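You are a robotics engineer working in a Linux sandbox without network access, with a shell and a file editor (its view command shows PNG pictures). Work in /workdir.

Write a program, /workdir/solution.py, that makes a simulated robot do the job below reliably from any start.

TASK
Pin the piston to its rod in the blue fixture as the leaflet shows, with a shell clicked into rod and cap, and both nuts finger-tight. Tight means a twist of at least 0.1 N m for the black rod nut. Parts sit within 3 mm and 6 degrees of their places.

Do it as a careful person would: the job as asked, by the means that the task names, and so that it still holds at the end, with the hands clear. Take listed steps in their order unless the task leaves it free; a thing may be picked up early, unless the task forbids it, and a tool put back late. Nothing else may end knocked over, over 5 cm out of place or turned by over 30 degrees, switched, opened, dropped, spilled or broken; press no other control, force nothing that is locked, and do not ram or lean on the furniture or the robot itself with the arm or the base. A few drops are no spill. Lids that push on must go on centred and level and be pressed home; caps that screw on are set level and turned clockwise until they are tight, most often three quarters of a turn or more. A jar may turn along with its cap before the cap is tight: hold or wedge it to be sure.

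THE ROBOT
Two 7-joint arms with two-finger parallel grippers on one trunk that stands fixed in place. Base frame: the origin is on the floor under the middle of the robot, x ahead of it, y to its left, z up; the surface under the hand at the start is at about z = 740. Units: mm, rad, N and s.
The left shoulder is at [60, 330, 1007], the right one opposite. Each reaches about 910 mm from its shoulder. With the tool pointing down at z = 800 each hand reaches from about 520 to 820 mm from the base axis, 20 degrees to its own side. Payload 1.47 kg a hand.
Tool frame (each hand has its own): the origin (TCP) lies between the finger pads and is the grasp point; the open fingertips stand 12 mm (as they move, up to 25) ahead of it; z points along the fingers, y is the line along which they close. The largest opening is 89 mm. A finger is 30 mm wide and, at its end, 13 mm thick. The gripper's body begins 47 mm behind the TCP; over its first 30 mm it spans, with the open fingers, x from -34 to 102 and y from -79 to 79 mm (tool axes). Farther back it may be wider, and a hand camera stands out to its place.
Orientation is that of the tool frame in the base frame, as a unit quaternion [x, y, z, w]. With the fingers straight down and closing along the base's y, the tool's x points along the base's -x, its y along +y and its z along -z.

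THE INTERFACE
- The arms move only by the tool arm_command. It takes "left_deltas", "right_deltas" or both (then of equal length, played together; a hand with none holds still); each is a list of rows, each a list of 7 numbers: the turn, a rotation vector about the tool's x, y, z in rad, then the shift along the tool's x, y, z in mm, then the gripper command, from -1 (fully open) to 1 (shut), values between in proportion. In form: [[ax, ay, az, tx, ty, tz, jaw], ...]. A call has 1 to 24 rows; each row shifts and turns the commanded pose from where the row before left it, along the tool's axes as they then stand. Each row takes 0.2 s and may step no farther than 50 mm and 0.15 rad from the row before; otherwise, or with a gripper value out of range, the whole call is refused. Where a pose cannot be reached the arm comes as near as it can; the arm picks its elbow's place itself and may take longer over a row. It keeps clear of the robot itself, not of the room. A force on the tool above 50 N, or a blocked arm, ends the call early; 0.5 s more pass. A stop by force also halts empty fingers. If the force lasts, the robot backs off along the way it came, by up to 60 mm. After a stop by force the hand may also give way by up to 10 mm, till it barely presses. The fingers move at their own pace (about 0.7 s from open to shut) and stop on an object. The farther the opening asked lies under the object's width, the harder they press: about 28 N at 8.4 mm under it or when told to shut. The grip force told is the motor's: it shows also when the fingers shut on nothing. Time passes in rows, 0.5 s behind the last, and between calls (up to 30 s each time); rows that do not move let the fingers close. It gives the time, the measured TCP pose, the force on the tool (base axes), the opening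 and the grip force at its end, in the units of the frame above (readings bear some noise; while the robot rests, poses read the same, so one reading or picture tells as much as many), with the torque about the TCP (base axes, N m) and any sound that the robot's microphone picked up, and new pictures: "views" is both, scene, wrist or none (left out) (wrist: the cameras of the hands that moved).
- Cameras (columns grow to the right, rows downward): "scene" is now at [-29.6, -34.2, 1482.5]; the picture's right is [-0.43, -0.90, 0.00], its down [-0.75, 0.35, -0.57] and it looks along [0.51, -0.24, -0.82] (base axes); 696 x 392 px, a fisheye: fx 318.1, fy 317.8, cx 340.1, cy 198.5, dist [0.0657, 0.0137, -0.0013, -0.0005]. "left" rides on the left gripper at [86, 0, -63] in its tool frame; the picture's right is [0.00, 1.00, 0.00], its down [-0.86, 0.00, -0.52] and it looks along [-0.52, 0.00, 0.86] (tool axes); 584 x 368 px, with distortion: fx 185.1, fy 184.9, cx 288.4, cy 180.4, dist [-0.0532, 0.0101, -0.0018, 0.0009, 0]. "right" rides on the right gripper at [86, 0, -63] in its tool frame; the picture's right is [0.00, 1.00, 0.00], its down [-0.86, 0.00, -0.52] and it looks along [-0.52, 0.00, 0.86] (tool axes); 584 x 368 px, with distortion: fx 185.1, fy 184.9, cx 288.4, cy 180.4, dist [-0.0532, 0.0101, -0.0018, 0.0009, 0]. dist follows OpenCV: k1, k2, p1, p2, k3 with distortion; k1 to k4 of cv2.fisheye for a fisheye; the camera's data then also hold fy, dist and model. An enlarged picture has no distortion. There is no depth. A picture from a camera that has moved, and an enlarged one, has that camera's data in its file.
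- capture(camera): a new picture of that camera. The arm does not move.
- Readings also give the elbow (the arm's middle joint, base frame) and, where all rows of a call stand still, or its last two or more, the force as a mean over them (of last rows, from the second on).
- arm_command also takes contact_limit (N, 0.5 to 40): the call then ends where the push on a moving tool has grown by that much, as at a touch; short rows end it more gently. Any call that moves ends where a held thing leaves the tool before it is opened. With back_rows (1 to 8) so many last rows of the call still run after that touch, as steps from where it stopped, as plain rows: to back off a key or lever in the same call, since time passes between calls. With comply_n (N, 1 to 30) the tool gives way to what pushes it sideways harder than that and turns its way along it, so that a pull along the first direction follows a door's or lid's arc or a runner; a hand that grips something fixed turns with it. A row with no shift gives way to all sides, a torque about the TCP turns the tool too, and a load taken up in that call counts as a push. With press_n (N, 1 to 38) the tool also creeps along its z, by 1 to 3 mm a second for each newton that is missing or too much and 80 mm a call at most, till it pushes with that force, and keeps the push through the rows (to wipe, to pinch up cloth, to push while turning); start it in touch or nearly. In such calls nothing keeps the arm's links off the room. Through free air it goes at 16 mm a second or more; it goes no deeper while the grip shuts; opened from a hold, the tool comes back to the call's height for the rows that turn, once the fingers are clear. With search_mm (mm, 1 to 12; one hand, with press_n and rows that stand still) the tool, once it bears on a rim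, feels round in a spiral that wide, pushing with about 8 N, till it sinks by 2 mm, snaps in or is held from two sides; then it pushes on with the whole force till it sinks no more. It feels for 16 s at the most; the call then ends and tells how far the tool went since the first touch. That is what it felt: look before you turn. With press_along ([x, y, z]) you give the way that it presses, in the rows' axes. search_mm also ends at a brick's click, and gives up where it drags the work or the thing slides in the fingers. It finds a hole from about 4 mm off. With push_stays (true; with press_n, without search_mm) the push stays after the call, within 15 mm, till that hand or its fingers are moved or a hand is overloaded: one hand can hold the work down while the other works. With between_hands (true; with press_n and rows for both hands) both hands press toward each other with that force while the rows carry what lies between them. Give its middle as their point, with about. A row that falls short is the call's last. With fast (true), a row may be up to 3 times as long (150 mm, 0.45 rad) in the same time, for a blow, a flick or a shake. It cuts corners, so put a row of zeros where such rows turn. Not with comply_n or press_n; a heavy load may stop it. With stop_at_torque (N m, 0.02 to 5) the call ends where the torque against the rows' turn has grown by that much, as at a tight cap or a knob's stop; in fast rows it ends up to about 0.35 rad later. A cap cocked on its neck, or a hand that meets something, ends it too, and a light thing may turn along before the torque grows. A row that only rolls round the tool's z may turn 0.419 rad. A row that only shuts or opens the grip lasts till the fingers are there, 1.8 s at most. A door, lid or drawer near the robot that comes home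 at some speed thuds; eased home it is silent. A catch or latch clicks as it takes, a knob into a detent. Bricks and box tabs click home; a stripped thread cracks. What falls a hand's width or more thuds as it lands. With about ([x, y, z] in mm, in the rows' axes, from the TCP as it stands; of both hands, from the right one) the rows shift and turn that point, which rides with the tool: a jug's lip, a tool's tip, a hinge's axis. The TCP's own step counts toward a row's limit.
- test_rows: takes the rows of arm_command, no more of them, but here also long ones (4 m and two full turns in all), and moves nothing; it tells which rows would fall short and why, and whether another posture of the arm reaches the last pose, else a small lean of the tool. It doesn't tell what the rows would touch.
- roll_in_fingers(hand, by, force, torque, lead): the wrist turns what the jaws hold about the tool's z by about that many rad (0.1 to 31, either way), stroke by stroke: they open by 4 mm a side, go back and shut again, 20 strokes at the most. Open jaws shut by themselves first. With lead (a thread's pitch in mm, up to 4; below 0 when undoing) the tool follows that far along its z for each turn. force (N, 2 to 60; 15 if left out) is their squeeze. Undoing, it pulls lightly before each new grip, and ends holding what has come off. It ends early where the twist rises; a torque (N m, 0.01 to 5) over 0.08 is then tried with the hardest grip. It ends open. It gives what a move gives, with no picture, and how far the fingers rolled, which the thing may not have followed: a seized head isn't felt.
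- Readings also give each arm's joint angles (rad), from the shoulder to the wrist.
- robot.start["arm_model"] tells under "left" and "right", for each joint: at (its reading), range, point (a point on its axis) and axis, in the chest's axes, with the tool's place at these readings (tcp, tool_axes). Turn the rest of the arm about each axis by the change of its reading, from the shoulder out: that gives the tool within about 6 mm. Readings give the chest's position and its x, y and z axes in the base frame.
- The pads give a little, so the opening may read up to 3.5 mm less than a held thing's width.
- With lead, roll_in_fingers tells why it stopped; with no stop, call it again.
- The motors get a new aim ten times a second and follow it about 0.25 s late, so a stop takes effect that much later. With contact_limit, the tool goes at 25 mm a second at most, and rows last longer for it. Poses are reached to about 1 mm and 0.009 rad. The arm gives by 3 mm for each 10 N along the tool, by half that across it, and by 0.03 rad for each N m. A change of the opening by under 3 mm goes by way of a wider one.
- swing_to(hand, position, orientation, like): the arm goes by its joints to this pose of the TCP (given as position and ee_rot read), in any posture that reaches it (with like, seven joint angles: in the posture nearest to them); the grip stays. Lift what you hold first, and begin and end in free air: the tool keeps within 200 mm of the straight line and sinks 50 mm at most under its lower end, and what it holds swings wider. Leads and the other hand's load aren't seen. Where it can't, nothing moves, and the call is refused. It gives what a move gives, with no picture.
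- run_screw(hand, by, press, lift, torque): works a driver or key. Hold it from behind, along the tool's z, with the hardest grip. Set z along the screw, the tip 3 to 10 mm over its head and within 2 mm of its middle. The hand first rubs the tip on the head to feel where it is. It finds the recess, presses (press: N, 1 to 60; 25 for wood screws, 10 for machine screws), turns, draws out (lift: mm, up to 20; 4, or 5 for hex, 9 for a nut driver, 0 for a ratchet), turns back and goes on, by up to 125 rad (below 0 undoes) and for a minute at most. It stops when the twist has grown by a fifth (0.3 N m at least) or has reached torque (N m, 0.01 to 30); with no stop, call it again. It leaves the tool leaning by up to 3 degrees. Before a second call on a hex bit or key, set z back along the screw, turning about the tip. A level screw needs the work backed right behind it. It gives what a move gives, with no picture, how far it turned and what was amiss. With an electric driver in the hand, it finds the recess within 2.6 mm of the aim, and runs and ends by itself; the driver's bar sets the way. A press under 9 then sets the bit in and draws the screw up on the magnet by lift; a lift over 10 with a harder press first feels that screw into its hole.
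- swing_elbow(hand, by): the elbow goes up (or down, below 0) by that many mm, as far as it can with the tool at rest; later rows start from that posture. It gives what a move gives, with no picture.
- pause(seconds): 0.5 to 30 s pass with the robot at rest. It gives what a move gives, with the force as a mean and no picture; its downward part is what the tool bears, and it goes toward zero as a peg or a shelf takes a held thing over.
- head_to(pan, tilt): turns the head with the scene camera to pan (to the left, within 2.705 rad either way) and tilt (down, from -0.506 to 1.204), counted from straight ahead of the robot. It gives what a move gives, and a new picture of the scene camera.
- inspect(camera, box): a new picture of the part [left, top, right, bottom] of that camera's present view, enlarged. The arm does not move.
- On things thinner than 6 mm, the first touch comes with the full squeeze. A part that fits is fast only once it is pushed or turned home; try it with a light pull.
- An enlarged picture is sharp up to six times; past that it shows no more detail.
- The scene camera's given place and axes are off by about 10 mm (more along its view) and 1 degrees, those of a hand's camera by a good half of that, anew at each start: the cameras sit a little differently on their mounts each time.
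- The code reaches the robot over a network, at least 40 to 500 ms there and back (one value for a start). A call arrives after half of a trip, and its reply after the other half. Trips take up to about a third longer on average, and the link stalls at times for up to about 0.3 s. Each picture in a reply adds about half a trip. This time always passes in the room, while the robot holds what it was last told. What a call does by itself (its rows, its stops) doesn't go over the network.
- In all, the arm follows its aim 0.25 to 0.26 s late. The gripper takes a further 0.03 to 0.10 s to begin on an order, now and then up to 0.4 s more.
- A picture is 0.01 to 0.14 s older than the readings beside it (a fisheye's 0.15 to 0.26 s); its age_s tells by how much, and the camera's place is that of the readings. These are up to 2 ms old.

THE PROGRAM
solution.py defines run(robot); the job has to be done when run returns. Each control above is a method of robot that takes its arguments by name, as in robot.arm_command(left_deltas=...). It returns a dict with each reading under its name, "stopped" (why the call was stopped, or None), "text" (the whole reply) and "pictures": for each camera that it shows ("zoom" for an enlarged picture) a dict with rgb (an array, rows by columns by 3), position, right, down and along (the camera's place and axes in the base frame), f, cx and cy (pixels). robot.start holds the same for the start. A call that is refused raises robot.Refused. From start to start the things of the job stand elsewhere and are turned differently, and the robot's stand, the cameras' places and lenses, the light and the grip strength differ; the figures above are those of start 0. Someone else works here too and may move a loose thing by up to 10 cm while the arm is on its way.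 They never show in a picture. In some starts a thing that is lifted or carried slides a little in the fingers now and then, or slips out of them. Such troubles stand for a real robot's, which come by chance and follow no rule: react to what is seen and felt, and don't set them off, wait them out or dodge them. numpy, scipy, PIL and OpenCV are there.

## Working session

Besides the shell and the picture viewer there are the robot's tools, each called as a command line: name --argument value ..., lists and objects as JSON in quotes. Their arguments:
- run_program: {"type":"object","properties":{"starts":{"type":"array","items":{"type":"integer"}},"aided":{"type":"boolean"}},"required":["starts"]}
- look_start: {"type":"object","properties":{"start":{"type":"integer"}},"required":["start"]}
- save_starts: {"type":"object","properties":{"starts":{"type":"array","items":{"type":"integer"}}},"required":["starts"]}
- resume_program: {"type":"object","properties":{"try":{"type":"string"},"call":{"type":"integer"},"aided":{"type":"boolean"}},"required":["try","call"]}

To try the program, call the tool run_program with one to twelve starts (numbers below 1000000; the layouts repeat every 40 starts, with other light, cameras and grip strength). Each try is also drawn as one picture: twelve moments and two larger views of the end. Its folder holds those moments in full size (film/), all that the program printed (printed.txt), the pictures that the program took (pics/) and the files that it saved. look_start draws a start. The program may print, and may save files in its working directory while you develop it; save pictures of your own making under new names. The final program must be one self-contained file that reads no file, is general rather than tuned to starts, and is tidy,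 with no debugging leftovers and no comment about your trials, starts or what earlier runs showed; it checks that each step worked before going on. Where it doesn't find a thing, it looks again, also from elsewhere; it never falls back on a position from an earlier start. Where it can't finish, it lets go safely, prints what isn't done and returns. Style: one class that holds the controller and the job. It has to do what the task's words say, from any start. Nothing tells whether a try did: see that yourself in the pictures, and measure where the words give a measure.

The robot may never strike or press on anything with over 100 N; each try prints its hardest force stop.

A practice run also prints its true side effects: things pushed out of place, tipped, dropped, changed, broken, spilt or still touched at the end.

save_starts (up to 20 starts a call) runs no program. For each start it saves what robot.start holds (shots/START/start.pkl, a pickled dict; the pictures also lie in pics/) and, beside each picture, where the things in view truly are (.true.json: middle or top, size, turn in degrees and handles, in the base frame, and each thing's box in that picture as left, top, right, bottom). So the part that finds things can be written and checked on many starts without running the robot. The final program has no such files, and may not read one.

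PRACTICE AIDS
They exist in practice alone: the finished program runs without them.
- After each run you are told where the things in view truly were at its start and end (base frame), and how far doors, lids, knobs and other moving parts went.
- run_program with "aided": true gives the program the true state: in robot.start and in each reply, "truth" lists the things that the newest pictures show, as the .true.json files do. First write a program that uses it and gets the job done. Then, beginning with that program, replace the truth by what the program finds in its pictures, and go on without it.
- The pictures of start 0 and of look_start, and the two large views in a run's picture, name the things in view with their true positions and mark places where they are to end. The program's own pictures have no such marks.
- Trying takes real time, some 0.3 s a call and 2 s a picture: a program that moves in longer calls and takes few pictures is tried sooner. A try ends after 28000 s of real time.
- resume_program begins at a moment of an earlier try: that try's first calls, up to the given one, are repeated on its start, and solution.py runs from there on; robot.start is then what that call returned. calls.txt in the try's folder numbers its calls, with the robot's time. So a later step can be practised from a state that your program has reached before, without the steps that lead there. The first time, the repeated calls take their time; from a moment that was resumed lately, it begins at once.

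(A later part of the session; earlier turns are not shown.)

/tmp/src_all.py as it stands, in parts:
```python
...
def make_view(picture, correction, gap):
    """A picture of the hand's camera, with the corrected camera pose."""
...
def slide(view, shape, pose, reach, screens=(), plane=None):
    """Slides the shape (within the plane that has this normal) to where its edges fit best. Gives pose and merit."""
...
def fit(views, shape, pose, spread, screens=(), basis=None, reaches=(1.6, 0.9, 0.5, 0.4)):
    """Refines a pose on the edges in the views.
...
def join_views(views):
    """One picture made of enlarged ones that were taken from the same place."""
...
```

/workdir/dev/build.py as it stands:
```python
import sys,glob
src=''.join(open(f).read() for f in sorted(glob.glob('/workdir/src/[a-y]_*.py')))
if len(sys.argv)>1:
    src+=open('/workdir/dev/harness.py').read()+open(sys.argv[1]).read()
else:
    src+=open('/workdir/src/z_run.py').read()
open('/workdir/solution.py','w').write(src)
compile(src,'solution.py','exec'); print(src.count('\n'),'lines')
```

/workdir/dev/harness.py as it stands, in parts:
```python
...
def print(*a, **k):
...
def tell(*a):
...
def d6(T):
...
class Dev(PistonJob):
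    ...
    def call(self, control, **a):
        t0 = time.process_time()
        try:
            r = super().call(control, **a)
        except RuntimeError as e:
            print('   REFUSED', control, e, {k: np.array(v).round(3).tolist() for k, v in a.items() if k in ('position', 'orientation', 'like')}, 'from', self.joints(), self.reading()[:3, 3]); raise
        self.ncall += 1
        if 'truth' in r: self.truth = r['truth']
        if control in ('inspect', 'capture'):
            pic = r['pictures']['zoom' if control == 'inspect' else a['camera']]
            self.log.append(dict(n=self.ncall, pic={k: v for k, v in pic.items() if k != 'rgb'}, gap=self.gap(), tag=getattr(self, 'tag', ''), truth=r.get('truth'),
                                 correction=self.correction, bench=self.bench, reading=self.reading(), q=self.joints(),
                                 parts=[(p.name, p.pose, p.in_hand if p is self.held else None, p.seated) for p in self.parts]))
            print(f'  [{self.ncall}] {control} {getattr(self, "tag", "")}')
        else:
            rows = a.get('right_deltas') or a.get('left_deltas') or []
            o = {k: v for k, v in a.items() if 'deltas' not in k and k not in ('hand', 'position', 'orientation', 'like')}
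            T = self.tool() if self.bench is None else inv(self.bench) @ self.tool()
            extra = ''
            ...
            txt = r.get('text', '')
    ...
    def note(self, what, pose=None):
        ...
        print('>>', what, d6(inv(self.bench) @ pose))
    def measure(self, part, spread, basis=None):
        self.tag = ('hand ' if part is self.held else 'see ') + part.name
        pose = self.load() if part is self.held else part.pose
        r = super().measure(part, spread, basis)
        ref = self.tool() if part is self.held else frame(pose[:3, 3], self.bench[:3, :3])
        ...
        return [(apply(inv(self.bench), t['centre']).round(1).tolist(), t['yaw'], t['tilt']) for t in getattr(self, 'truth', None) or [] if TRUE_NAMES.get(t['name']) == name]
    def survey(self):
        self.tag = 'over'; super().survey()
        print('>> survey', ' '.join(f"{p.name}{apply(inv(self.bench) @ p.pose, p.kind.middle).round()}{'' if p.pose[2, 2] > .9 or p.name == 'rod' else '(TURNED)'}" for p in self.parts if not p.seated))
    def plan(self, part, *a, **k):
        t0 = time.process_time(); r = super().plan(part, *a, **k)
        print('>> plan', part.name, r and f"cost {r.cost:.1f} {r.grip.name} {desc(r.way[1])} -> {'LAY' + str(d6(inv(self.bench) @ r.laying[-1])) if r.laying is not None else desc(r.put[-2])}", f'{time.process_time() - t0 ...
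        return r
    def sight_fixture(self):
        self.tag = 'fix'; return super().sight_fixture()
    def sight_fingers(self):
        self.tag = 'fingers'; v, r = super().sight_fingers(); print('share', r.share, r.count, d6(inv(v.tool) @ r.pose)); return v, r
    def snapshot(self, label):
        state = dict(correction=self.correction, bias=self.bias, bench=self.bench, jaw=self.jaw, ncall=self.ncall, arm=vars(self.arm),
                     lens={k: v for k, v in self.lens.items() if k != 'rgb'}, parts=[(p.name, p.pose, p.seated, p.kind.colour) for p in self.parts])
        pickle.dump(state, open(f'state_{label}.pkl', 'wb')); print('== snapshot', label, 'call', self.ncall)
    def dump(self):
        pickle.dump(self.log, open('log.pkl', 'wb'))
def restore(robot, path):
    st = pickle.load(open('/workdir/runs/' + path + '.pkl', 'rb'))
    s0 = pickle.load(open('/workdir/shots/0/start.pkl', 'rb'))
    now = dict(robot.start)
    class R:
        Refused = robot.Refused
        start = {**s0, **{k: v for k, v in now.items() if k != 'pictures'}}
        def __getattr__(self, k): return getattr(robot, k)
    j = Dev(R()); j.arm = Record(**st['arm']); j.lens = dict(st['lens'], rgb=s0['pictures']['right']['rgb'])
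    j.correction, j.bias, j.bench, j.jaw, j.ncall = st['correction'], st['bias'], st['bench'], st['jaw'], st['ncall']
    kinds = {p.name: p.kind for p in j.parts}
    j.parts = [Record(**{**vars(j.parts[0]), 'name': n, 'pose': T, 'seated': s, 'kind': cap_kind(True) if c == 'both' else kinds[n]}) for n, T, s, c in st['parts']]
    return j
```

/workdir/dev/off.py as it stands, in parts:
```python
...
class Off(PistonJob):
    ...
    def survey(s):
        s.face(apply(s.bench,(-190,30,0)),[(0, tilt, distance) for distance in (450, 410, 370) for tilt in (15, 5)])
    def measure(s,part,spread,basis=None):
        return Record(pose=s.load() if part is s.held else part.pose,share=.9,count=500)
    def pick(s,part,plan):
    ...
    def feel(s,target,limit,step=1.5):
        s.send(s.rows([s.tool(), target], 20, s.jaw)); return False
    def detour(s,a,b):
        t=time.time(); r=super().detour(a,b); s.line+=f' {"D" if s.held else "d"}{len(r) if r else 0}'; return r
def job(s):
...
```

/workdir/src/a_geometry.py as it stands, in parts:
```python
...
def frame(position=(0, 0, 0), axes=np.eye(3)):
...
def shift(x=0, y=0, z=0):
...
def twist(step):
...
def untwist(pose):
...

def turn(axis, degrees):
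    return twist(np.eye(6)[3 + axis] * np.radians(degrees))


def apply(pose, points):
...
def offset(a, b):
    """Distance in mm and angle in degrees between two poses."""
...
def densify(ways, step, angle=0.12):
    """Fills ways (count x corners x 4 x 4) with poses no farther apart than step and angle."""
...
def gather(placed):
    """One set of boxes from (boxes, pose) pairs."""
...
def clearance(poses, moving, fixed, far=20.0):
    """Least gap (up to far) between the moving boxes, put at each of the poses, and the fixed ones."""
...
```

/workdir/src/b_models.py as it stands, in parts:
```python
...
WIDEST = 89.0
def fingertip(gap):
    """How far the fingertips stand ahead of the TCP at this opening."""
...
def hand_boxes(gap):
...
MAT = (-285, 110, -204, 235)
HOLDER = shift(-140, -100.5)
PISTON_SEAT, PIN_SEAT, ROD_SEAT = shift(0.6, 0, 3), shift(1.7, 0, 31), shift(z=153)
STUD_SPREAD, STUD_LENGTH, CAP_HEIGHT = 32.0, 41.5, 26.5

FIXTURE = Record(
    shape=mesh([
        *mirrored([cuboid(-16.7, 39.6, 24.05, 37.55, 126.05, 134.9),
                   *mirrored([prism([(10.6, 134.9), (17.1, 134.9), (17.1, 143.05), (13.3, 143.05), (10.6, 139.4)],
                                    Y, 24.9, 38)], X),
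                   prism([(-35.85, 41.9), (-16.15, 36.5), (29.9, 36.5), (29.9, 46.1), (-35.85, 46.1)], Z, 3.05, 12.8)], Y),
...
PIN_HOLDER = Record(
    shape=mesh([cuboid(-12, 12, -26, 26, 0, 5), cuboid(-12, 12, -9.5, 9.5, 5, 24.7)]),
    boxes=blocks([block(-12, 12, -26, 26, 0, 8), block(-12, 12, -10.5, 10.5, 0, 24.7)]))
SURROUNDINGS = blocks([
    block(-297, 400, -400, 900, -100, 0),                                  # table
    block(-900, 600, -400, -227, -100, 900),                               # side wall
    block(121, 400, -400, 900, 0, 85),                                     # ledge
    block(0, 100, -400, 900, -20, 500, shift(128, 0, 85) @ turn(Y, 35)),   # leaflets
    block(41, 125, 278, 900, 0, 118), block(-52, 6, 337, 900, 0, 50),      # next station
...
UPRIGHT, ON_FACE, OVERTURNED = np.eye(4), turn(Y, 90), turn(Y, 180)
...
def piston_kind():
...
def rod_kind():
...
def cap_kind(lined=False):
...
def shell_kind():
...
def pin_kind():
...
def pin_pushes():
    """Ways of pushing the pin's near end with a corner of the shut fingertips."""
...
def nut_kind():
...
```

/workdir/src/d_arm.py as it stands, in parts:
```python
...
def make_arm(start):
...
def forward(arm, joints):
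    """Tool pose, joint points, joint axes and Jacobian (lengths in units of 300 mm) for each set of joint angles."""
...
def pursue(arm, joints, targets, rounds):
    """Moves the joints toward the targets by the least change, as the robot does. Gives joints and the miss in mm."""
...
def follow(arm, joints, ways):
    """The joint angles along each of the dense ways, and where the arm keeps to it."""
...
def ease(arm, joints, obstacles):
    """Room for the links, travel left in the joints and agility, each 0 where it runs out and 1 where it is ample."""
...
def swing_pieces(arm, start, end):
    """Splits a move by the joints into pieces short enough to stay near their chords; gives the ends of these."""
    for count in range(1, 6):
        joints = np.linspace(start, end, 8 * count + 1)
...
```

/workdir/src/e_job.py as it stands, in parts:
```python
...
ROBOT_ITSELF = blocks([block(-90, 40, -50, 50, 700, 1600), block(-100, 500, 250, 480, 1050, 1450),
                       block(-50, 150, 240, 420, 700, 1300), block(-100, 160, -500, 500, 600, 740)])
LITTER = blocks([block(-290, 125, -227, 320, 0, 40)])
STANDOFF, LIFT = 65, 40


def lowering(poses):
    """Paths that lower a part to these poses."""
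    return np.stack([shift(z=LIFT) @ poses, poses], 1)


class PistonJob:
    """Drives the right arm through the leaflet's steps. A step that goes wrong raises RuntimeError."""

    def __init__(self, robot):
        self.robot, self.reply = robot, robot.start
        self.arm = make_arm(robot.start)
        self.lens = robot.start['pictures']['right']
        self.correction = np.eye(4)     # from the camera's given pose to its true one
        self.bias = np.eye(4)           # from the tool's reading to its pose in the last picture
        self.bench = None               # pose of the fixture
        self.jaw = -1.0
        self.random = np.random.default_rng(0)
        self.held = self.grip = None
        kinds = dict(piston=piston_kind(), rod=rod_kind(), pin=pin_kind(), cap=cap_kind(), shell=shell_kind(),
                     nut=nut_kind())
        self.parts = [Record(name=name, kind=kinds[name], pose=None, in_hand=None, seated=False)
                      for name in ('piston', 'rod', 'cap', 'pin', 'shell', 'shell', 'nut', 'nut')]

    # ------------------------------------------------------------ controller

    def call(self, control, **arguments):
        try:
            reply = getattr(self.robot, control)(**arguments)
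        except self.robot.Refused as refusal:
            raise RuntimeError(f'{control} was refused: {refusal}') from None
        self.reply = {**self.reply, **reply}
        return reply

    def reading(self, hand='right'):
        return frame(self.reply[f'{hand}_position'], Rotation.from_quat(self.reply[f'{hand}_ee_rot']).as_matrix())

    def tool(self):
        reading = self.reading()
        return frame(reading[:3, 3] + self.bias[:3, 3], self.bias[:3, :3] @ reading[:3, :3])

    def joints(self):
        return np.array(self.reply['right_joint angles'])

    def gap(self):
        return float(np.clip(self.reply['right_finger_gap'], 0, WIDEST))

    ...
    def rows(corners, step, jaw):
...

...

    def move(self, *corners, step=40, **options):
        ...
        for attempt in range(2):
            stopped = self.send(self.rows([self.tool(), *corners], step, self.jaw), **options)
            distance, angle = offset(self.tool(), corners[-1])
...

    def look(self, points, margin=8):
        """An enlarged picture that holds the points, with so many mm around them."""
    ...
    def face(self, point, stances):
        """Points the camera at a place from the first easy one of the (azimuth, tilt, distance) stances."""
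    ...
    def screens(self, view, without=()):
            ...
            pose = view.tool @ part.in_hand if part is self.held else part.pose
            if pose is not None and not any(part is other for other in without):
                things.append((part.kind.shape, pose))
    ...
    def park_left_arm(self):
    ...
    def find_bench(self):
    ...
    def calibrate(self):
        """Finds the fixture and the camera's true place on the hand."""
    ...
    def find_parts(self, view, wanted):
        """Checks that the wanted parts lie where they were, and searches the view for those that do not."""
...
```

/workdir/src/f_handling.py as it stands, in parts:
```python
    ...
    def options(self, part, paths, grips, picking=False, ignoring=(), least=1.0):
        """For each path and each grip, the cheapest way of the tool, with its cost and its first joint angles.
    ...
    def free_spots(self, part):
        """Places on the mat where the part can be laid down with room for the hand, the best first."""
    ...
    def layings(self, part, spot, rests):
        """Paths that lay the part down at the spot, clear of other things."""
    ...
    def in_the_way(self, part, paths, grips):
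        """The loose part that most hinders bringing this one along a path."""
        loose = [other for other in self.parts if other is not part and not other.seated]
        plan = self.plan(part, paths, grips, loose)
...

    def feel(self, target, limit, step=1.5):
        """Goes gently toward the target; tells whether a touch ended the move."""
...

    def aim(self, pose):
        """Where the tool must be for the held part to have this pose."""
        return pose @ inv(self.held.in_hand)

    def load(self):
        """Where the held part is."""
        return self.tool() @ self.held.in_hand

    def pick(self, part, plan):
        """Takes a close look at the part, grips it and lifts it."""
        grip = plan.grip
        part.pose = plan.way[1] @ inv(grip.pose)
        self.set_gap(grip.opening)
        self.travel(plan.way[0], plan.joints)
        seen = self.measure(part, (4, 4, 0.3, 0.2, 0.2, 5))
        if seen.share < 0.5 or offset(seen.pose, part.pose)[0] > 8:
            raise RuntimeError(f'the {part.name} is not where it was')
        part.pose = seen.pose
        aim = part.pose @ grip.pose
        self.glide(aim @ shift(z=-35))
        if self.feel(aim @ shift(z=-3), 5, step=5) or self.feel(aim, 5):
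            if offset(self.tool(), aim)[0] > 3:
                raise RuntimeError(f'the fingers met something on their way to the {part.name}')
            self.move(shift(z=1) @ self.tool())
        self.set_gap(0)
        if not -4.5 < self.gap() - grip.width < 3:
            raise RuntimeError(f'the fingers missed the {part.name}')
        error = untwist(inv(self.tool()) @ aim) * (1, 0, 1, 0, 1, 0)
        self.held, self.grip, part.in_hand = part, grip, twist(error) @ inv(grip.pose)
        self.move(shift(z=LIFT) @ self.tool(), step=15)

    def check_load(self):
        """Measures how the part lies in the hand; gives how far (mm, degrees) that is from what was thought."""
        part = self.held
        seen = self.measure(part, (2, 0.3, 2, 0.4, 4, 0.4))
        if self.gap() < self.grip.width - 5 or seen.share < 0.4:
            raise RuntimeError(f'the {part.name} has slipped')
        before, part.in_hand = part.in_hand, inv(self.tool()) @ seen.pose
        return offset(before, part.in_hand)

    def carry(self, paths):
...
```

```bash
cd /workdir && cp -r src /tmp/src_before_stage4 && python3 - <<'E'
p='src/e_job.py'; s=open(p).read()
a=s.index("class PistonJob:"); b=s.index("    def look(self")
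new='''class PistonJob:
    """Drives the right arm through the leaflet's steps. Whatever goes wrong in a step raises RuntimeError."""

    def __init__(self, robot):
        self.robot, self.reply = robot, robot.start
        self.arm = make_arm(robot.start)
        self.lens = robot.start['pictures']['right']
        self.correction = np.eye(4)     # from the camera's given pose to its true one
        self.biases = []                # from the tool's reading to its pose in each picture
        self.aimed = self.tool()        # where the tool comes to rest under the present command
        self.jaw = -1.0
        self.way_out = []               # poses by which the hand leaves the work that it is at
        self.bench = None               # pose of the fixture
        self.surveyed = False           # whether all that lies on the table is known
        self.held = self.grip = None
        self.snapped = False
        self.random = np.random.default_rng(0)
        kinds = dict(piston=piston_kind(), rod=rod_kind(), pin=pin_kind(), cap=cap_kind(), shell=shell_kind(),
                     nut=nut_kind())
        self.parts = [Record(name=name, kind=kinds[name], pose=None, in_hand=None, seated=False)
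                      for name in ('piston', 'rod', 'cap', 'pin', 'shell', 'shell', 'nut', 'nut')]

    # ------------------------------------------------------------ controller

    def call(self, control, **arguments):
        reply = getattr(self.robot, control)(**arguments)
        self.reply = {**self.reply, **reply}
        self.snapped |= 'snap' in reply['text']
        return reply

    def act(self, control, **arguments):
        """Moves the robot and watches the load; tells why the move was stopped, if it was."""
        reply = self.call(control, **arguments)
        self.aimed = self.tool()
        if self.held and (self.gap() < self.grip.width - 5 or 'left the tool' in reply['text']
                          or 'thud' in reply['text']):
            raise RuntimeError(f'the {self.held.name} has slipped')
        return reply['stopped']

    def reading(self, hand='right'):
        return frame(self.reply[f'{hand}_position'], Rotation.from_quat(self.reply[f'{hand}_ee_rot']).as_matrix())

    def bias(self):
        return twist(np.median(self.biases or [np.zeros(6)], 0))

    def tool(self):
        return compound(self.bias(), self.reading())

    def joints(self):
        return np.array(self.reply['right_joint angles'])

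    def gap(self):
        return float(np.clip(self.reply['right_finger_gap'], 0, WIDEST))

    def send(self, rows, hand='right', **options):
        for first in range(0, len(rows), 24):
            stopped = self.act('arm_command', **{f'{hand}_deltas': rows[first:first + 24]}, **options)
            if stopped:
                return stopped
        return None

    def go(self, corners, step, **options):
        """Goes straight from corner to corner. After slow moves the reading's scatter is averaged out."""
        stopped = self.send(rows_along([self.aimed, *corners], step, self.jaw), **options)
        error = untwist(inv(corners[-1]) @ self.tool())
        if not stopped and step < 6 and norm(error[:3]) < 1.6:
            self.aimed = corners[-1] @ twist(0.4 * error)
        return stopped

    def move(self, *corners, step=40):
        """Goes through the corners and makes sure of arriving."""
        for _ in range(2):
            stopped = self.go(corners, step)
            distance, angle = offset(self.tool(), corners[-1])
            if stopped or distance > 25:
                raise RuntimeError(f'a move ended {distance:.0f} mm short ({stopped})')
            if distance < 5 and angle < 2:
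                return
            corners = corners[-1:]
        raise RuntimeError('the arm does not reach its aim')

    def glide(self, target):
        """Goes straight to a target, the last bit in short legs that take out the arm's lag."""
        way = densify(np.array([[self.aimed, target]]), 1)[0]
        for short, step in ((7, 12), (3.5, 4), (0, 4)):
            if short == 0 or len(way) > short + 2:
                self.move(way[-1 - int(short)], step=step)

    def feel(self, target, limit, step=1.5):
        """Goes gently toward the target; tells whether a touch ended the move."""
        return bool(self.go([target], step, contact_limit=limit))

    def press(self, direction, force, seconds, **options):
        along = (np.array(direction, float) @ self.tool()[:3, :3]).tolist()
        self.send([[0, 0, 0, 0, 0, 0, self.jaw]] * round(5 * seconds), press_n=force, press_along=along, **options)

    def set_gap(self, gap):
        self.jaw, aimed = float(np.clip(1 - 2 * gap / WIDEST, -1, 1)), self.aimed
        self.send([[0, 0, 0, 0, 0, 0, self.jaw]])
        if offset(aimed, self.aimed)[0] < 1.6:
            self.aimed = aimed

    def swing(self, joints, target=None, halvings=2):
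        """Goes by the joints to a posture, in halves where the robot refuses the whole."""
        pose = forward(self.arm, joints[None])[0][0] if target is None else compound(-untwist(self.bias()), target)
        try:
            stopped = self.act('swing_to', hand='right', position=pose[:3, 3].tolist(), like=joints.tolist(),
                               orientation=Rotation.from_matrix(pose[:3, :3]).as_quat().tolist())
        except self.robot.Refused:
            if not halvings:
                raise
            self.swing((self.joints() + joints) / 2, None, halvings - 1)
            self.swing(joints, target, halvings - 1)
        else:
            if stopped:
                raise RuntimeError(f'a swing was stopped ({stopped})')

    # ------------------------------------------------------------ finding a way

    def obstacles(self, without=(), aloft=False):
        """All that the hand must keep clear of; aloft, or before a survey, that is all low on the table."""
        placed = [(SURROUNDINGS, self.bench), (FIXTURE.boxes, self.bench), (PIN_HOLDER.boxes, self.bench @ HOLDER),
                  (ROBOT_ITSELF, np.eye(4))]
        placed += [(part.kind.boxes, part.pose) for part in self.parts
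                   if part.pose is not None and part is not self.held and part not in without]
        if aloft or not self.surveyed:
            placed.append((LITTER, self.bench))
        return gather(placed)

    def hand_and_load(self):
        load = [(self.held.kind.boxes, self.held.in_hand)] if self.held else []
        return gather([(hand_boxes(round(self.gap())), np.eye(4)), *load])

    def in_free_air(self, poses, margin):
        """Whether the hand and its load are clear of everything, and the load is over the table's free part."""
        free = clearance(poses, self.hand_and_load(), self.obstacles(aloft=True), far=margin + 1) > margin
        x, y, _ = np.moveaxis(apply(inv(self.bench), poses[..., :3, 3]), -1, 0)
        return free & (x > MAT[0] + 15) & (y < MAT[3] + 15) if self.held else free

    def gateways(self, pose, joints, margin):
        """Places in free air to which straight ways lead from a pose, with their joint angles and distances."""
        lengths, fixed = np.arange(0, 241, 10), self.obstacles()
        ways = np.array([[frame(length * direction) @ pose for length in lengths]
                         for direction in (-pose[:3, Z], *WAYS_UP)])
        track, kept = follow(self.arm, np.tile(joints, (len(ways), 1)), ways)
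        margins, room = ease(self.arm, track, fixed), clearance(ways, self.hand_and_load(), fixed, far=6)
        kept &= (margins > np.minimum(margins[..., :1], 0) - 0.1).all(0) & (room > room[:, :1] - 2)
        free = np.logical_and.accumulate(kept, 1) & (margins.min(0) > 0) & self.in_free_air(ways, margin + 4)
        free &= np.cumsum(free, 1) % 5 == 1
        free[1:, 0] = False
        return ways[free], track[free], lengths[free.nonzero()[1]]

    def passable(self, tracks, margin, by_rows=False):
        """Which of these dense tracks of joint angles the arm can run through with its load."""
        good = ease(self.arm, tracks, self.obstacles())[:3 if by_rows else 2].min((0, 2)) > 0
        for some in (np.s_[3::6], np.s_[:]):
            if good.any():
                tools = forward(self.arm, tracks[good, some].reshape(-1, 7))[0]
                good[good] = self.in_free_air(tools, margin).reshape(good.sum(), -1).all(1)
        return good

    def swingable(self, starts, ends, margin):
        return self.passable(np.linspace(starts, ends, 36, axis=1), margin)

    def detour(self, start, end, margin):
        """Postures, one or two, by way of which the arm can swing from start to end; None if none are found."""
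        first, last = forward(self.arm, np.array([start, end]))[0][:, :3, 3]
        for spread in (0.15, 0.4, 0.8):
            shares = self.random.uniform(0.2, 0.8, (120, 1))
            vias = start + shares * (end - start) + self.random.normal(0, spread, (120, 7))
            aims = forward(self.arm, vias)[0]
            aims[:, :3, 3] = first + shares * (last - first) + self.random.normal((0, 0, 40), 70, (120, 3))
            vias = pursue(self.arm, vias, aims, 4)[0]
            vias = vias[ease(self.arm, vias, self.obstacles()).min(0) > 0.3]
            if not len(vias):
                continue
            near, far = (vias[self.swingable(joints + 0 * vias, vias, margin)] for joints in (start, end))
            if len(near) and len(far):
                between = norm(near[:, None] - far, axis=2)
                length = norm(near - start, axis=1)[:, None] + between + 0.5 * (between > 0) + norm(far - end, axis=1)
                i, j = np.unravel_index(np.argsort(length, axis=None)[:60], length.shape)
                for k in np.flatnonzero(self.swingable(near[i], far[j], margin)):
                    return [near[i[k]], far[j[k]]] if between[i[k], j[k]] else [near[i[k]]]
        return None

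    def route(self, target, joints, margin, direct):
        """A way to the target: the gateways out and in, and the postures between them unless rows lead across."""
        outs, starts, away = self.gateways(self.tool(), self.joints(), margin)
        ins, ends, back = self.gateways(target, joints, margin)
        length = away[:, None] + 0.5 * norm(outs[:, None, :3, 3] - ins[:, :3, 3], axis=2) + back
        pairs = np.array(np.unravel_index(np.argsort(length, axis=None), length.shape))
        for first in range(0, min(length.size, 160) if direct else 0, 20):
            i, j = pairs[:, first:first + 20]
            tracks, kept = follow(self.arm, starts[i], densify(np.stack([outs[i], ins[j]], 1), 15, 0.08))
            straight = kept.all(1) & (abs(tracks[:, -1] - ends[j]).max(1) < 0.2)
            if straight.any():
                for k in np.flatnonzero(straight)[self.passable(tracks[straight], margin, by_rows=True)]:
                    return outs[i[k]], ins[j[k]], []
            for k in np.flatnonzero(self.swingable(starts[i], ends[j], margin)):
                return outs[i[k]], ins[j[k]], [starts[i[k]], ends[j[k]]]
        for i, j in pairs.T[:length.size // 2 + 1:length.size // 10 + 1]:
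            vias = self.detour(starts[i], ends[j], margin)
            if vias:
                return outs[i], ins[j], [starts[i], *vias, ends[j]]
        return None

    def travel(self, target, joints):
        """Brings the hand through free air to the target, arriving in the given posture."""
        step, direct = 25 if self.held else 40, True
        for margin in (14, 14, 10, 10, 6):
            found = self.route(target, joints, margin, direct)
            if not found:
                continue
            out, gateway, postures = found
            if not postures:
                self.move(out, gateway, target, step=step)
                return
            if offset(self.tool(), out)[0] > 4:
                self.move(out, step=step)
            stops = np.concatenate([swing_pieces(self.arm, a, b) for a, b in zip(postures, postures[1:])])
            try:
                for stop in stops[:-1]:
                    self.swing(stop)
                self.swing(stops[-1], gateway)
            except self.robot.Refused:
                direct = False
                continue
            if offset(self.tool(), target)[0] > 4:
                self.move(target, step=step)
            return
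        raise RuntimeError('no clear way leads there')

    # ------------------------------------------------------------ looking

    def take(self, reply, camera):
        view = make_view(reply['pictures'][camera], self.correction, self.gap())
        reading, before = self.reading(), untwist(self.bias())
        self.biases.append(untwist(frame(view.tool[:3, 3] - reading[:3, 3], view.tool[:3, :3] @ reading[:3, :3].T)))
        self.aimed = compound(untwist(self.bias()) - before, self.aimed)
        return view

'''
s=s[:a]+new+s[b:]
s=s.replace('''        return twist(np.median(self.biases or [np.zeros(6)], 0))''','''        return np.median(self.biases or [np.zeros(6)], 0)''').replace('untwist(self.bias())','self.bias()')
s=s.replace("STANDOFF, LIFT = 65, 40\n",'''STANDOFF, LIFT = 65, 40
WAYS_UP = [(turn(Z, azimuth) @ turn(Y, tilt))[:3, Z] for azimuth, tilt in
           ((0, 0), (180, 37), (90, 37), (-90, 37), (-45, 45), (135, 20), (-135, 20), (180, 90))]


def rows_along(corners, step, jaw):
    poses = densify(np.array([corners]), step, 0.13)[0]
    return [[*np.roll(untwist(inv(a) @ b), 3).tolist(), jaw] for a, b in zip(poses, poses[1:])]
''')
s=s.replace("self.rows(","rows_along(")
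s=s.replace("pose is not None and not any(part is other for other in without)","pose is not None and part not in without")
s=s.replace('''        self.parts = [Record(name=name, kind=kinds[name], pose=None, in_hand=None, seated=False)
                      for name in ('piston', 'rod', 'cap', 'pin', 'shell', 'shell', 'nut', 'nut')]''','''        self.parts = [Record(number=number, name=name, kind=kinds[name], pose=None, in_hand=None, seated=False)
                      for number, name in enumerate(('piston', 'rod', 'cap', 'pin', 'shell', 'shell', 'nut', 'nut'))]''')
a=s.index("    def survey(self)")
s=s[:a]+'''    def survey(self):
        """Brings the places of the loose parts up to date, looking from elsewhere while one is missing."""
        wanted = self.loose(seen=False)
        for x, y in ((-190, 30), (-150, -110), (-150, 150), (-250, 0)):
            stances = [(0, tilt, distance) for distance in (450, 410, 370) for tilt in (15, 5)]
            if wanted and self.face(apply(self.bench, (x, y, 0)), stances):
                self.set_gap(WIDEST)
                views = [self.look(apply(self.bench, [(a, b, 0) for a in xs for b in ys]), margin=0)
                         for xs in ((-290, -60), (-110, 125)) for ys in ((-215, 80), (20, 320))]
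                self.find_parts(join_views(views), wanted)
                wanted = [part for part in wanted if part.pose is None]
        self.surveyed = True

    def loose(self, seen=True):
        return [part for part in self.parts if not part.seated and (part.pose is not None or not seen)]

    def measure(self, part, spread):
        """Fits a part from close by; spread tells how far it may be from where it is thought to be."""
        held = part is self.held
        view = self.look(apply(self.load() if held else part.pose, part.kind.shape.points))
        screens, shape = self.screens(view, without=[part]), part.kind.shape
        poses = [view.tool @ turn(Y, angle) @ part.in_hand for angle in (0, -4, 4, -9, 9)] if held else [part.pose]
        starts = [poses[0], *(slide(view, shape, pose, 6, screens, None if held else np.eye(3)[Z])[0] for pose in poses)]
        result = max((fit([view], shape, start, spread, lambda _: screens, view.tool if held else None,
                          reaches=(2.5, 1.6, 1, 0.6, 0.4)) for start in starts), key=lambda result: result.share)
        result.in_hand = inv(view.tool) @ result.pose
        return result
'''
open(p,'w').write(s)

p='src/a_geometry.py'; s=open(p).read()
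s=s.replace('''def turn(axis, degrees):''','''def compound(step, pose):
    """The pose shifted, and turned about its own origin, by a step that is given in the outer axes."""
    return frame(pose[:3, 3] + step[:3], twist(step)[:3, :3] @ pose[:3, :3])


def turn(axis, degrees):''')
open(p,'w').write(s)

p='src/d_arm.py'; s=open(p).read()
s=s.replace("for count in range(1, 6):","for count in range(int(abs(end - start).max() / 2.5) + 1, 6):")
open(p,'w').write(s)

p='src/f_handling.py'; s=open(p).read()
s=s.replace("loose = [other for other in self.parts if other is not part and not other.seated]","loose = [other for other in self.loose() if other is not part]")
a=s.index("    def feel(self")
s=s[:a]+'''    def aim(self, pose):
        """Where the tool must be for the held part to have this pose."""
        return pose @ inv(self.held.in_hand)

    def load(self):
        """Where the held part is."""
        return self.tool() @ self.held.in_hand

    def locate(self, part, spread, within=8):
        """Brings the pose of a part that is not in the hand up to date."""
        seen = self.measure(part, spread)
        if seen.share < 0.5 or offset(seen.pose, part.pose)[0] > within:
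            raise RuntimeError(f'the {part.name} is not where it should be')
        part.pose = seen.pose

    def grasp(self, part, grip):
        """Goes in from the standoff and shuts the fingers on the part."""
        aim = part.pose @ grip.pose
        self.way_out = [aim @ shift(z=-STANDOFF)]
        self.glide(aim @ shift(z=-35))
        if self.feel(aim @ shift(z=-3), 5, step=5) or self.feel(aim, 5):
            if offset(self.tool(), aim)[0] > 3:
                grip.cost += 3
                raise RuntimeError(f'the fingers met something on their way to the {part.name}')
            self.move(shift(z=1) @ self.aimed)
        self.set_gap(0)
        if not -4.5 < self.gap() - grip.width < 3:
            grip.cost += 3
            self.set_gap(grip.opening)
            raise RuntimeError(f'the fingers missed the {part.name}')
        error = untwist(inv(self.tool()) @ aim) * (1, 0, 1, 0, 1, 0)
        self.held, self.grip, part.in_hand, self.way_out = part, grip, twist(error) @ inv(grip.pose), []

    def pick(self, part, plan):
        """Takes a close look at the part, grips it and lifts it."""
        part.pose = plan.way[1] @ inv(plan.grip.pose)
        self.set_gap(plan.grip.opening)
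        self.travel(plan.way[0], plan.joints)
        self.locate(part, ON_TABLE)
        self.grasp(part, plan.grip)
        self.move(shift(z=LIFT) @ self.aimed, step=15)

    def check_load(self):
        """Measures how the part lies in the hand; gives how far (mm, degrees) that is from what was thought."""
        part = self.held
        seen = self.measure(part, (2, 0.3, 2, 0.4, 4, 0.4))
        if seen.share < 0.4:
            raise RuntimeError(f'the {part.name} does not show in the hand')
        before, part.in_hand = part.in_hand, seen.in_hand
        return offset(before, part.in_hand)

    def carry(self, paths):
        """Carries the held part to the start of the easiest of the paths, and gives that path."""
        part = self.held
        for _ in range(3):
            grip = Record(**{**vars(self.grip), 'pose': inv(part.in_hand), 'cost': 0.0})
            puts = self.options(part, paths, [grip], least=-1)
            best = puts.cost.argmin()
            if np.isinf(puts.cost[best]):
                break
            part.in_hand = inv(puts.ways[best, 0, 0]) @ paths[best, 0]
            self.travel(puts.ways[best, 0, 0], puts.joints[best, 0])
            if max(self.check_load()) < 3:
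                self.way_out = [self.aim(pose) for pose in paths[best, -2::-1]]
                return paths[best]
        raise RuntimeError(f'the {part.name} lies badly in the hand')

    def release(self):
        self.held.pose, self.held = self.load(), None
        self.way_out = [self.aimed @ shift(z=-STANDOFF)]
        self.set_gap(self.grip.opening)

    def back_off(self):
        way, self.way_out = self.way_out, []
        if way:
            self.move(*way, step=15)

    def set_down(self, paths):
        part, place = self.held, self.carry(paths)[-1]
        if self.feel(self.aim(shift(z=6) @ place), 5, step=5):
            raise RuntimeError(f'something lies where the {part.name} was to be laid')
        self.feel(self.aim(shift(z=-4) @ place), 2, step=1)
        self.release()
        part.pose = place
        self.back_off()

    def bring(self, part, paths, grips=None, nested=False):
        """Gets the part into the hand with a grip that serves one of the paths, regripping on the table as needed."""
        for _ in range(6):
            if part.pose is None:
                raise RuntimeError(f'the {part.name} is not to be seen')
            plan = self.plan(part, paths, grips)
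            if plan:
                self.pick(part, plan)
                if plan.laying is None:
                    return
                self.set_down(plan.laying[None])
            elif nested:
                break
            else:
                self.clear_away(self.in_the_way(part, paths, grips))
            self.survey()
        raise RuntimeError(f'the {part.name} cannot be gripped as it must be')

    def clear_away(self, part):
        """Lays the part, right side up, where there is room."""
        paths = self.layings(part, next(self.free_spots(part)), part.kind.rests[:1])
        self.bring(part, paths, nested=True)
        self.set_down(paths)

    def recover(self):
        """Frees the hand after a step has gone wrong; what it still holds is laid down."""
        part, self.held = self.held, None
        if part:
            self.set_gap(0)
            if self.gap() > self.grip.width - 4.5:
                self.held = part
            else:
                part.pose, self.surveyed = None, False
        self.back_off()
        if self.held:
            self.check_load()
            self.set_down(np.concatenate([self.layings(part, spot, part.kind.rests) for spot in self.free_spots(part)]))
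'''
open(p,'w').write(s)
p='src/e_job.py'; s=open(p).read()
s=s.replace("STANDOFF, LIFT = 65, 40\n","STANDOFF, LIFT = 65, 40\nON_TABLE = (4, 4, 0.3, 0.2, 0.2, 5)\n")
open(p,'w').write(s)
E
cat > src/g_steps.py <<'E'

    # ------------------------------------------------------------ the leaflet's steps

    def part(self, name, seated=False):
        for part in self.parts:
            if part.name == name and part.seated == seated and part.pose is not None:
                return part
        raise RuntimeError(f'the {name} is not to be seen')

    def fetch(self, part, path, grips=None):
        """Brings a part to the start of its path."""
        paths = np.array([path])
        self.bring(part, paths, grips)
        self.carry(paths)

    def insert(self, pose, direction, force, enough):
        """Slides the held part to within enough of a pose, feeling round for the hole where it bears on a rim."""
        self.feel(self.aim(pose), force / 2)
        for search in (2.5, 4, None):
            self.note('inserting')
            if (pose - self.load())[:3, 3] @ direction < enough:
                return
            if search:
                self.press(direction, force, 0.6, search_mm=search)
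        raise RuntimeError(f'the {self.held.name} does not go in')

    def seat_piston(self):
        piston, seat = self.part('piston'), self.bench @ PISTON_SEAT
        self.fetch(piston, [seat @ shift(-75, 0, 42), seat @ shift(-62, 0, 2), seat @ shift(-1, 0, 1.5)])
        way_out = self.way_out
        self.move(self.aim(seat @ shift(-62, 0, 2)), step=15)
        self.glide(self.aim(seat @ shift(-35, 0, 1.8)))
        for _ in range(3):
            self.feel(self.aim(seat @ shift(-5, 0, 1.8)), 12, step=4)
            self.feel(shift(z=-5) @ self.aimed, 3, step=1)
            self.feel(shift(x=12) @ self.aimed, 8, step=1)
            self.note('piston at stop')
            if offset(self.load(), seat)[0] > 4:
                break
            self.release()
            self.back_off()
            self.locate(piston, (2, 2, 0.5, 0.3, 0.3, 3))
            distance, angle = offset(piston.pose, seat)
            if distance < 1.5 and angle < 2:
                piston.seated = True
                return
            self.grasp(piston, self.grip)
            self.way_out = way_out
            self.feel(self.aim(seat @ shift(-10, 0, 1.8)), 12, step=2)
        raise RuntimeError('the piston does not come to its stop')

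    def seat_rod(self):
        rod, seat = self.part('rod'), self.bench @ ROD_SEAT
        self.fetch(rod, [seat @ shift(-50, 0, 52), seat @ shift(0, 0, 45), seat])
        self.move(self.aim(seat @ shift(0, 0, 45)), step=15)
        x, y, _ = apply(inv(seat), self.part('piston', True).pose[:3, 3])
        for aside in (0, 1.3, -1.3, 2.6, -2.6):
            lean = turn(Y, -np.degrees((x + aside) / ROD_LENGTH))
            self.glide(self.aim(seat @ shift(0, y / 2, 32) @ lean))
            if not self.feel(self.aim(seat @ shift(0, y / 2, 14) @ lean), 4):
                break
            self.note('rod on boss')
        self.feel(self.aim(seat @ shift(0, y / 2, -4) @ lean), 6)
        self.note('rod down')
        if offset(self.load(), seat)[0] > 6:
            raise RuntimeError('the rod does not go down between the bosses')
        self.release()
        self.back_off()
        rod.pose = seat
        self.locate(rod, (1, 1.5, 1.5, 0.7, 0.7, 1), within=3)
        rod.seated = True

    def seat_pin(self):
        pin, seat = self.part('pin'), self.part('piston', True).pose @ inv(PISTON_SEAT) @ PIN_SEAT
        seat = frame(seat[:3, 3], self.bench[:3, :3])
        self.fetch(pin, [seat @ shift(-87, 0, 20), seat @ shift(-72), seat @ shift(-25)], 'end')
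        self.glide(self.aim(seat @ shift(-64)))
        self.insert(seat @ shift(-24), seat[:3, X], 14, enough=5)
        self.release()
        self.back_off()
        self.locate(pin, (3, 1, 1, 1, 1, 1))
        pin.seated = True

    def push_pin(self):
        pin, pushes = self.part('pin', True), pin_pushes()
        seat = self.part('piston', True).pose @ inv(PISTON_SEAT) @ PIN_SEAT
        self.set_gap(0)
        ways = self.options(pin, np.array([[pin.pose @ shift(-12), seat @ shift(-5)]]), pushes)
        best = ways.cost.argmin()
        if np.isinf(ways.cost[0, best]):
            raise RuntimeError('the fingertips cannot get at the pin')
        start, end, _ = ways.ways[0, best]
        self.travel(start, ways.joints[0, best])
        self.way_out = [start, start @ shift(z=-STANDOFF)]
        self.glide(start)
        self.feel(shift(x=12) @ end, 15)
        pushed = self.tool() @ inv(pushes[best].pose)
        self.note('pin pushed', pushed)
        self.back_off()
        if apply(inv(seat), pushed[:3, 3])[X] < -4.5:
            raise RuntimeError('the pin does not go home')
        pin.pose = seat

    def click_shell(self, host, spread):
        """Sets a shell into the hollow of the rod or the cap and presses it home with the shut fingertips."""
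        shell = self.part('shell')
        self.fetch(shell, [host.pose @ shift(z=70), host.pose @ shift(z=6.5)], 'edges')
        self.locate(host, spread)
        self.glide(self.aim(host.pose @ shift(z=12)))
        self.snapped = False
        self.feel(self.aim(host.pose), 3, step=1)
        self.note('shell down', inv(host.pose) @ self.bench @ self.load())
        if offset(self.load(), host.pose)[0] > 7:
            raise RuntimeError(f'the shell does not go into the {host.name}')
        above = self.aim(host.pose @ shift(z=26))
        self.release()
        self.move(above, step=10)
        self.set_gap(0)
        self.feel(above @ shift(z=24), 4)
        self.note('shell touched', self.bench @ inv(host.pose) @ self.tool() @ shift(z=fingertip(0)))
        self.press((0, 0, -1), 25, 3)
        self.note('shell pressed', self.bench @ inv(host.pose) @ self.tool() @ shift(z=fingertip(0)))
        self.back_off()
        shell.pose = host.pose
        self.locate(shell, (1, 1, 1, 5, 1, 1), within=3)
        self.note(f'shell seen, snapped {self.snapped}', self.bench @ inv(host.pose) @ shell.pose)
        if not self.snapped:
            raise RuntimeError(f'the shell has not clicked into the {host.name}')
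        shell.seated = True
        return shell

    def line_rod(self):
        self.click_shell(self.part('rod', True), (0.7, 0.7, 0.5, 0.3, 0.3, 0.5))

    def line_cap(self):
        cap = self.part('cap')
        self.parts.remove(self.click_shell(cap, ON_TABLE))
        cap.kind = cap_kind(lined=True)

    def seat_cap(self):
        cap, rod = self.part('cap'), self.part('rod', True)
        self.fetch(cap, [shift(z=60) @ rod.pose @ OVERTURNED, rod.pose @ OVERTURNED])
        self.locate(rod, (0.7, 0.7, 0.5, 0.3, 0.3, 0.5))
        seat = rod.pose @ OVERTURNED
        self.glide(self.aim(shift(z=STUD_LENGTH + 4) @ seat))
        self.insert(shift(z=-4) @ seat, -rod.pose[:3, Z], 12, enough=6)
        self.release()
        self.back_off()
        cap.pose = seat
        self.locate(cap, (1, 1, 1, 1, 1, 1), within=3)
        cap.seated = True

    def screw_nut(self, side):
        nut, rod = self.part('nut'), self.part('rod', True)
        tip = rod.pose @ shift(0, side * STUD_SPREAD, STUD_LENGTH)
        self.fetch(nut, [tip @ shift(z=25), tip @ shift(z=CAP_HEIGHT - STUD_LENGTH)], 'flats')
        self.glide(self.aim(tip @ shift(z=3)))
        self.feel(self.aim(tip @ shift(z=-8)), 3, step=1)
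        self.note('nut down', self.bench @ inv(tip) @ self.load())
        self.held = None
        for _ in range(5):
            self.act('roll_in_fingers', hand='right', by=25, lead=1.25, torque=0.2)
            self.note('rolled', self.bench @ inv(tip) @ self.tool() @ nut.in_hand)
            if 'twist' in self.reply['text']:
                break
        self.held = nut
        self.release()
        self.back_off()
        nut.seated = True
        self.measure(nut, (1, 1, 3, 1, 1, 20))

    # ------------------------------------------------------------ the whole job

    def attempt(self, step):
        """Tries a step until it works, freeing the hand and looking round again after each mishap."""
        for _ in range(10):
            try:
                self.recover()
                self.survey()
                step()
                return True
            except (RuntimeError, self.robot.Refused) as trouble:
                print(f'Trouble: {trouble}.')
        return False
E
sed -i 's/^STUD_SPREAD, STUD_LENGTH, CAP_HEIGHT = 32.0, 41.5, 26.5/ROD_LENGTH, STUD_SPREAD, STUD_LENGTH, CAP_HEIGHT = 122.0, 32.0, 41.5, 26.5/' src/b_models.py
python3 - <<'E'
p='/workdir/dev/harness.py'; s=open(p).read()
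s=s.replace("except RuntimeError as e:\n            print('   REFUSED'","except self.robot.Refused as e:\n            print('   REFUSED'")
s=s.replace("def measure(self, part, spread, basis=None):","def measure(self, part, spread):").replace("super().measure(part, spread, basis)","super().measure(part, spread)")
s=s.replace("bias=self.bias,","bias=self.biases,").replace("j.correction, j.bias, j.bench","j.correction, j.biases, j.bench")
s=s.replace("{**vars(j.parts[0]), 'name': n,","{**vars(j.parts[0]), 'number': i, 'name': n,").replace("for n, T, s, c in st['parts']]\n","for i, (n, T, s, c) in enumerate(st['parts'])]\n    j.aimed = j.tool(); j.surveyed = True\n")
s=s.replace("""' '.join(f"{p.name}{apply""","""' '.join(p.name + ' MISSING' if p.pose is None else f"{p.name}{apply""")
s=s.replace("        self.ncall += 1\n","        self.ncall += 1\n        if self.ncall == 1: print(list(r))\n")
open(p,'w').write(s)
E
cat > dev/t_all.py <<'E'
def run(robot):
    j = Dev(robot); t0 = time.time(); label = 'start'
    try:
        j.find_bench(); j.park_left_arm(); j.calibrate(); print('correction', d6(j.correction), 'bench', d6(j.bench))
        for label, step in [('piston', j.seat_piston), ('rod', j.seat_rod), ('pin', j.seat_pin), ('push', j.push_pin), ('shell1', j.line_rod), ('shell2', j.line_cap), ('cap', j.seat_cap),
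                            ('nut1', lambda: j.screw_nut(1)), ('nut2', lambda: j.screw_nut(-1))]:
            j.snapshot(label)
            if not j.attempt(step): tell('gave up', label); break
        else: tell('done')
    except Exception as e:
        print(traceback.format_exc()); tell(label, repr(e))
    j.dump(); print('wall', time.time() - t0, 'cpu', time.process_time())
E
sed -i 's/for _ in range(10):/for _ in range(4):/' src/g_steps.py
python3 - <<'E'
p='/workdir/dev/off.py'; s=open(p).read()
s=s.replace("s.face(apply(s.bench,(-190,30,0)),[(0, tilt, distance) for distance in (450, 410, 370) for tilt in (15, 5)])","s.face(apply(s.bench,(-190,30,0)),[(0, tilt, distance) for distance in (450, 410, 370) for tilt in (15, 5)]); s.set_gap(89); s.surveyed=True")
s=s.replace("def measure(s,part,spread,basis=None):\n        return Record(","def measure(s,part,spread):\n        return Record(in_hand=part.in_hand,")
s=s.replace("s.send(s.rows([s.tool(), target], 20, s.jaw)); return False","""if limit==8 and s.held and s.held.name=='piston': target=s.aim(s.bench@PISTON_SEAT)
        s.go([target],20); s.snapped=True; return False""")
s=s.replace("def detour(s,a,b):","def detour(s,a,b,m):").replace("super().detour(a,b)","super().detour(a,b,m)").replace("{len(r) if r else 0}'","{len(r) if r else 0}'+('' if m==14 else f'({m})')")
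s+='''def whole(s):
    j=job(s); t0=time.time()
    for label, step in [('piston', j.seat_piston), ('rod', j.seat_rod), ('pin', j.seat_pin), ('push', j.push_pin), ('shell1', j.line_rod), ('shell2', j.line_cap), ('cap', j.seat_cap),
                            ('nut1', lambda: j.screw_nut(1)), ('nut2', lambda: j.screw_nut(-1))]:
        j.line+=' |'+label
        try: j.survey(); step()
        except Exception as e:
            j.line+=' FAIL '+repr(e)+traceback.format_exc()[-400:]*(not isinstance(e,RuntimeError)); break
    print(s,j.line,f'{time.time()-t0:.0f}s n{j.robot.n}',flush=True); return j
'''
open(p,'w').write(s)
open('/workdir/dev/o_all.py','w').write("exec(open('/workdir/dev/off.py').read())\nfor s in map(int,sys.argv[1:]): whole(s)\n")
E
python3 dev/o_all.py 0 17
```

```text
0  |piston 8sk:t40a-169U>t40a0U D2 |rod 7en:t15a174U>t75a0D |pin 7en:t20a180D>t20a-0D D0 D0 D2 |push FAIL RuntimeError('the fingertips cannot get at the pin') 8s n82
17  |piston 4sk:t50a-78U>t50a0U D1 |rod 4en:t5a-178D>t85a-0U D2 |pin d2 5en:t20a180D>t20a-0D D2 |push FAIL RuntimeError('the fingertips cannot get at the pin') 10s n81
```

```bash
cd /workdir && sed -i 's/pin.pose @ shift(-12), seat @ shift(-5)/pin.pose @ shift(-12), seat @ shift(-6.5)/; s/self.feel(shift(x=12) @ end, 15)/self.feel(shift(x=13) @ end, 15)/' src/g_steps.py && (python3 dev/o_all.py 0 17 & python3 dev/o_all.py 3 20; wait) && python3 dev/build.py dev/t_all.py
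```

```text
0  |piston 8sk:t40a-169U>t40a0U D2 |rod 7en:t15a174U>t75a0D |pin 7en:t20a180D>t20a-0D D0 D0 D2 |push |shell1 1ed:t0a108U>t0a-90U |shell2 2ed:t0a90U>t0a71U |cap 17:t10a161D>L 14:t60a-120U>L 6:t30a120D>t60a0U D1 |nut1 8fl:t0a-145U>t0a0U |nut2 5fl:t0a-2U>t0a0U 30s n239
3  |piston 5sk:t50a-38U>t50a0U |rod 7en:t15a152U>t75a0D D0 D2 |pin 6en:t20a180D>t20a-0D D1 |push |shell1 1ed:t0a72U>t0a-90U |shell2 2ed:t0a85U>t0a82U |cap 14:t0a-8U>L 11:t60a-90U>L 5:t30a60D>t60a0U |nut1 6fl:t0a22U>t0a0U |nut2 5fl:t0a-28U>t0a0U 32s n221
17  |piston 4sk:t50a-78U>t50a0U D1 |rod 4en:t5a-178D>t85a-0U D2 |pin d2 5en:t20a180D>t20a-0D D2 |push |shell1 1ed:t0a110U>t0a90U |shell2 2ed:t0a99U>t0a71U |cap 12:t70a-19D>L 4:t0a120U>t90a-0D D2 |nut1 d2 14fl:t0a-136U>t0a84U |nut2 6fl:t0a121U>t0a0U 31s n224
20  |piston 5sk:t50a15D>t50a0D |rod 6en:t0a163U>t90a0D D2 |pin d2 5en:t20a180D>t20a-0D D2 |push |shell1 1ed:t0a108U>t0a90U |shell2 1ed:t0a-58U>t0a71U |cap 11:t60a-19U>L D1 4:t0a120U>t90a-0D D2 |nut1 d1 12:t60a35U>L D2 4fl:t0a30U>t0a0U |nut2 14:t51a-52U>L 5fl:t0a0U>t0a0U 56s n266
1772 lines
```

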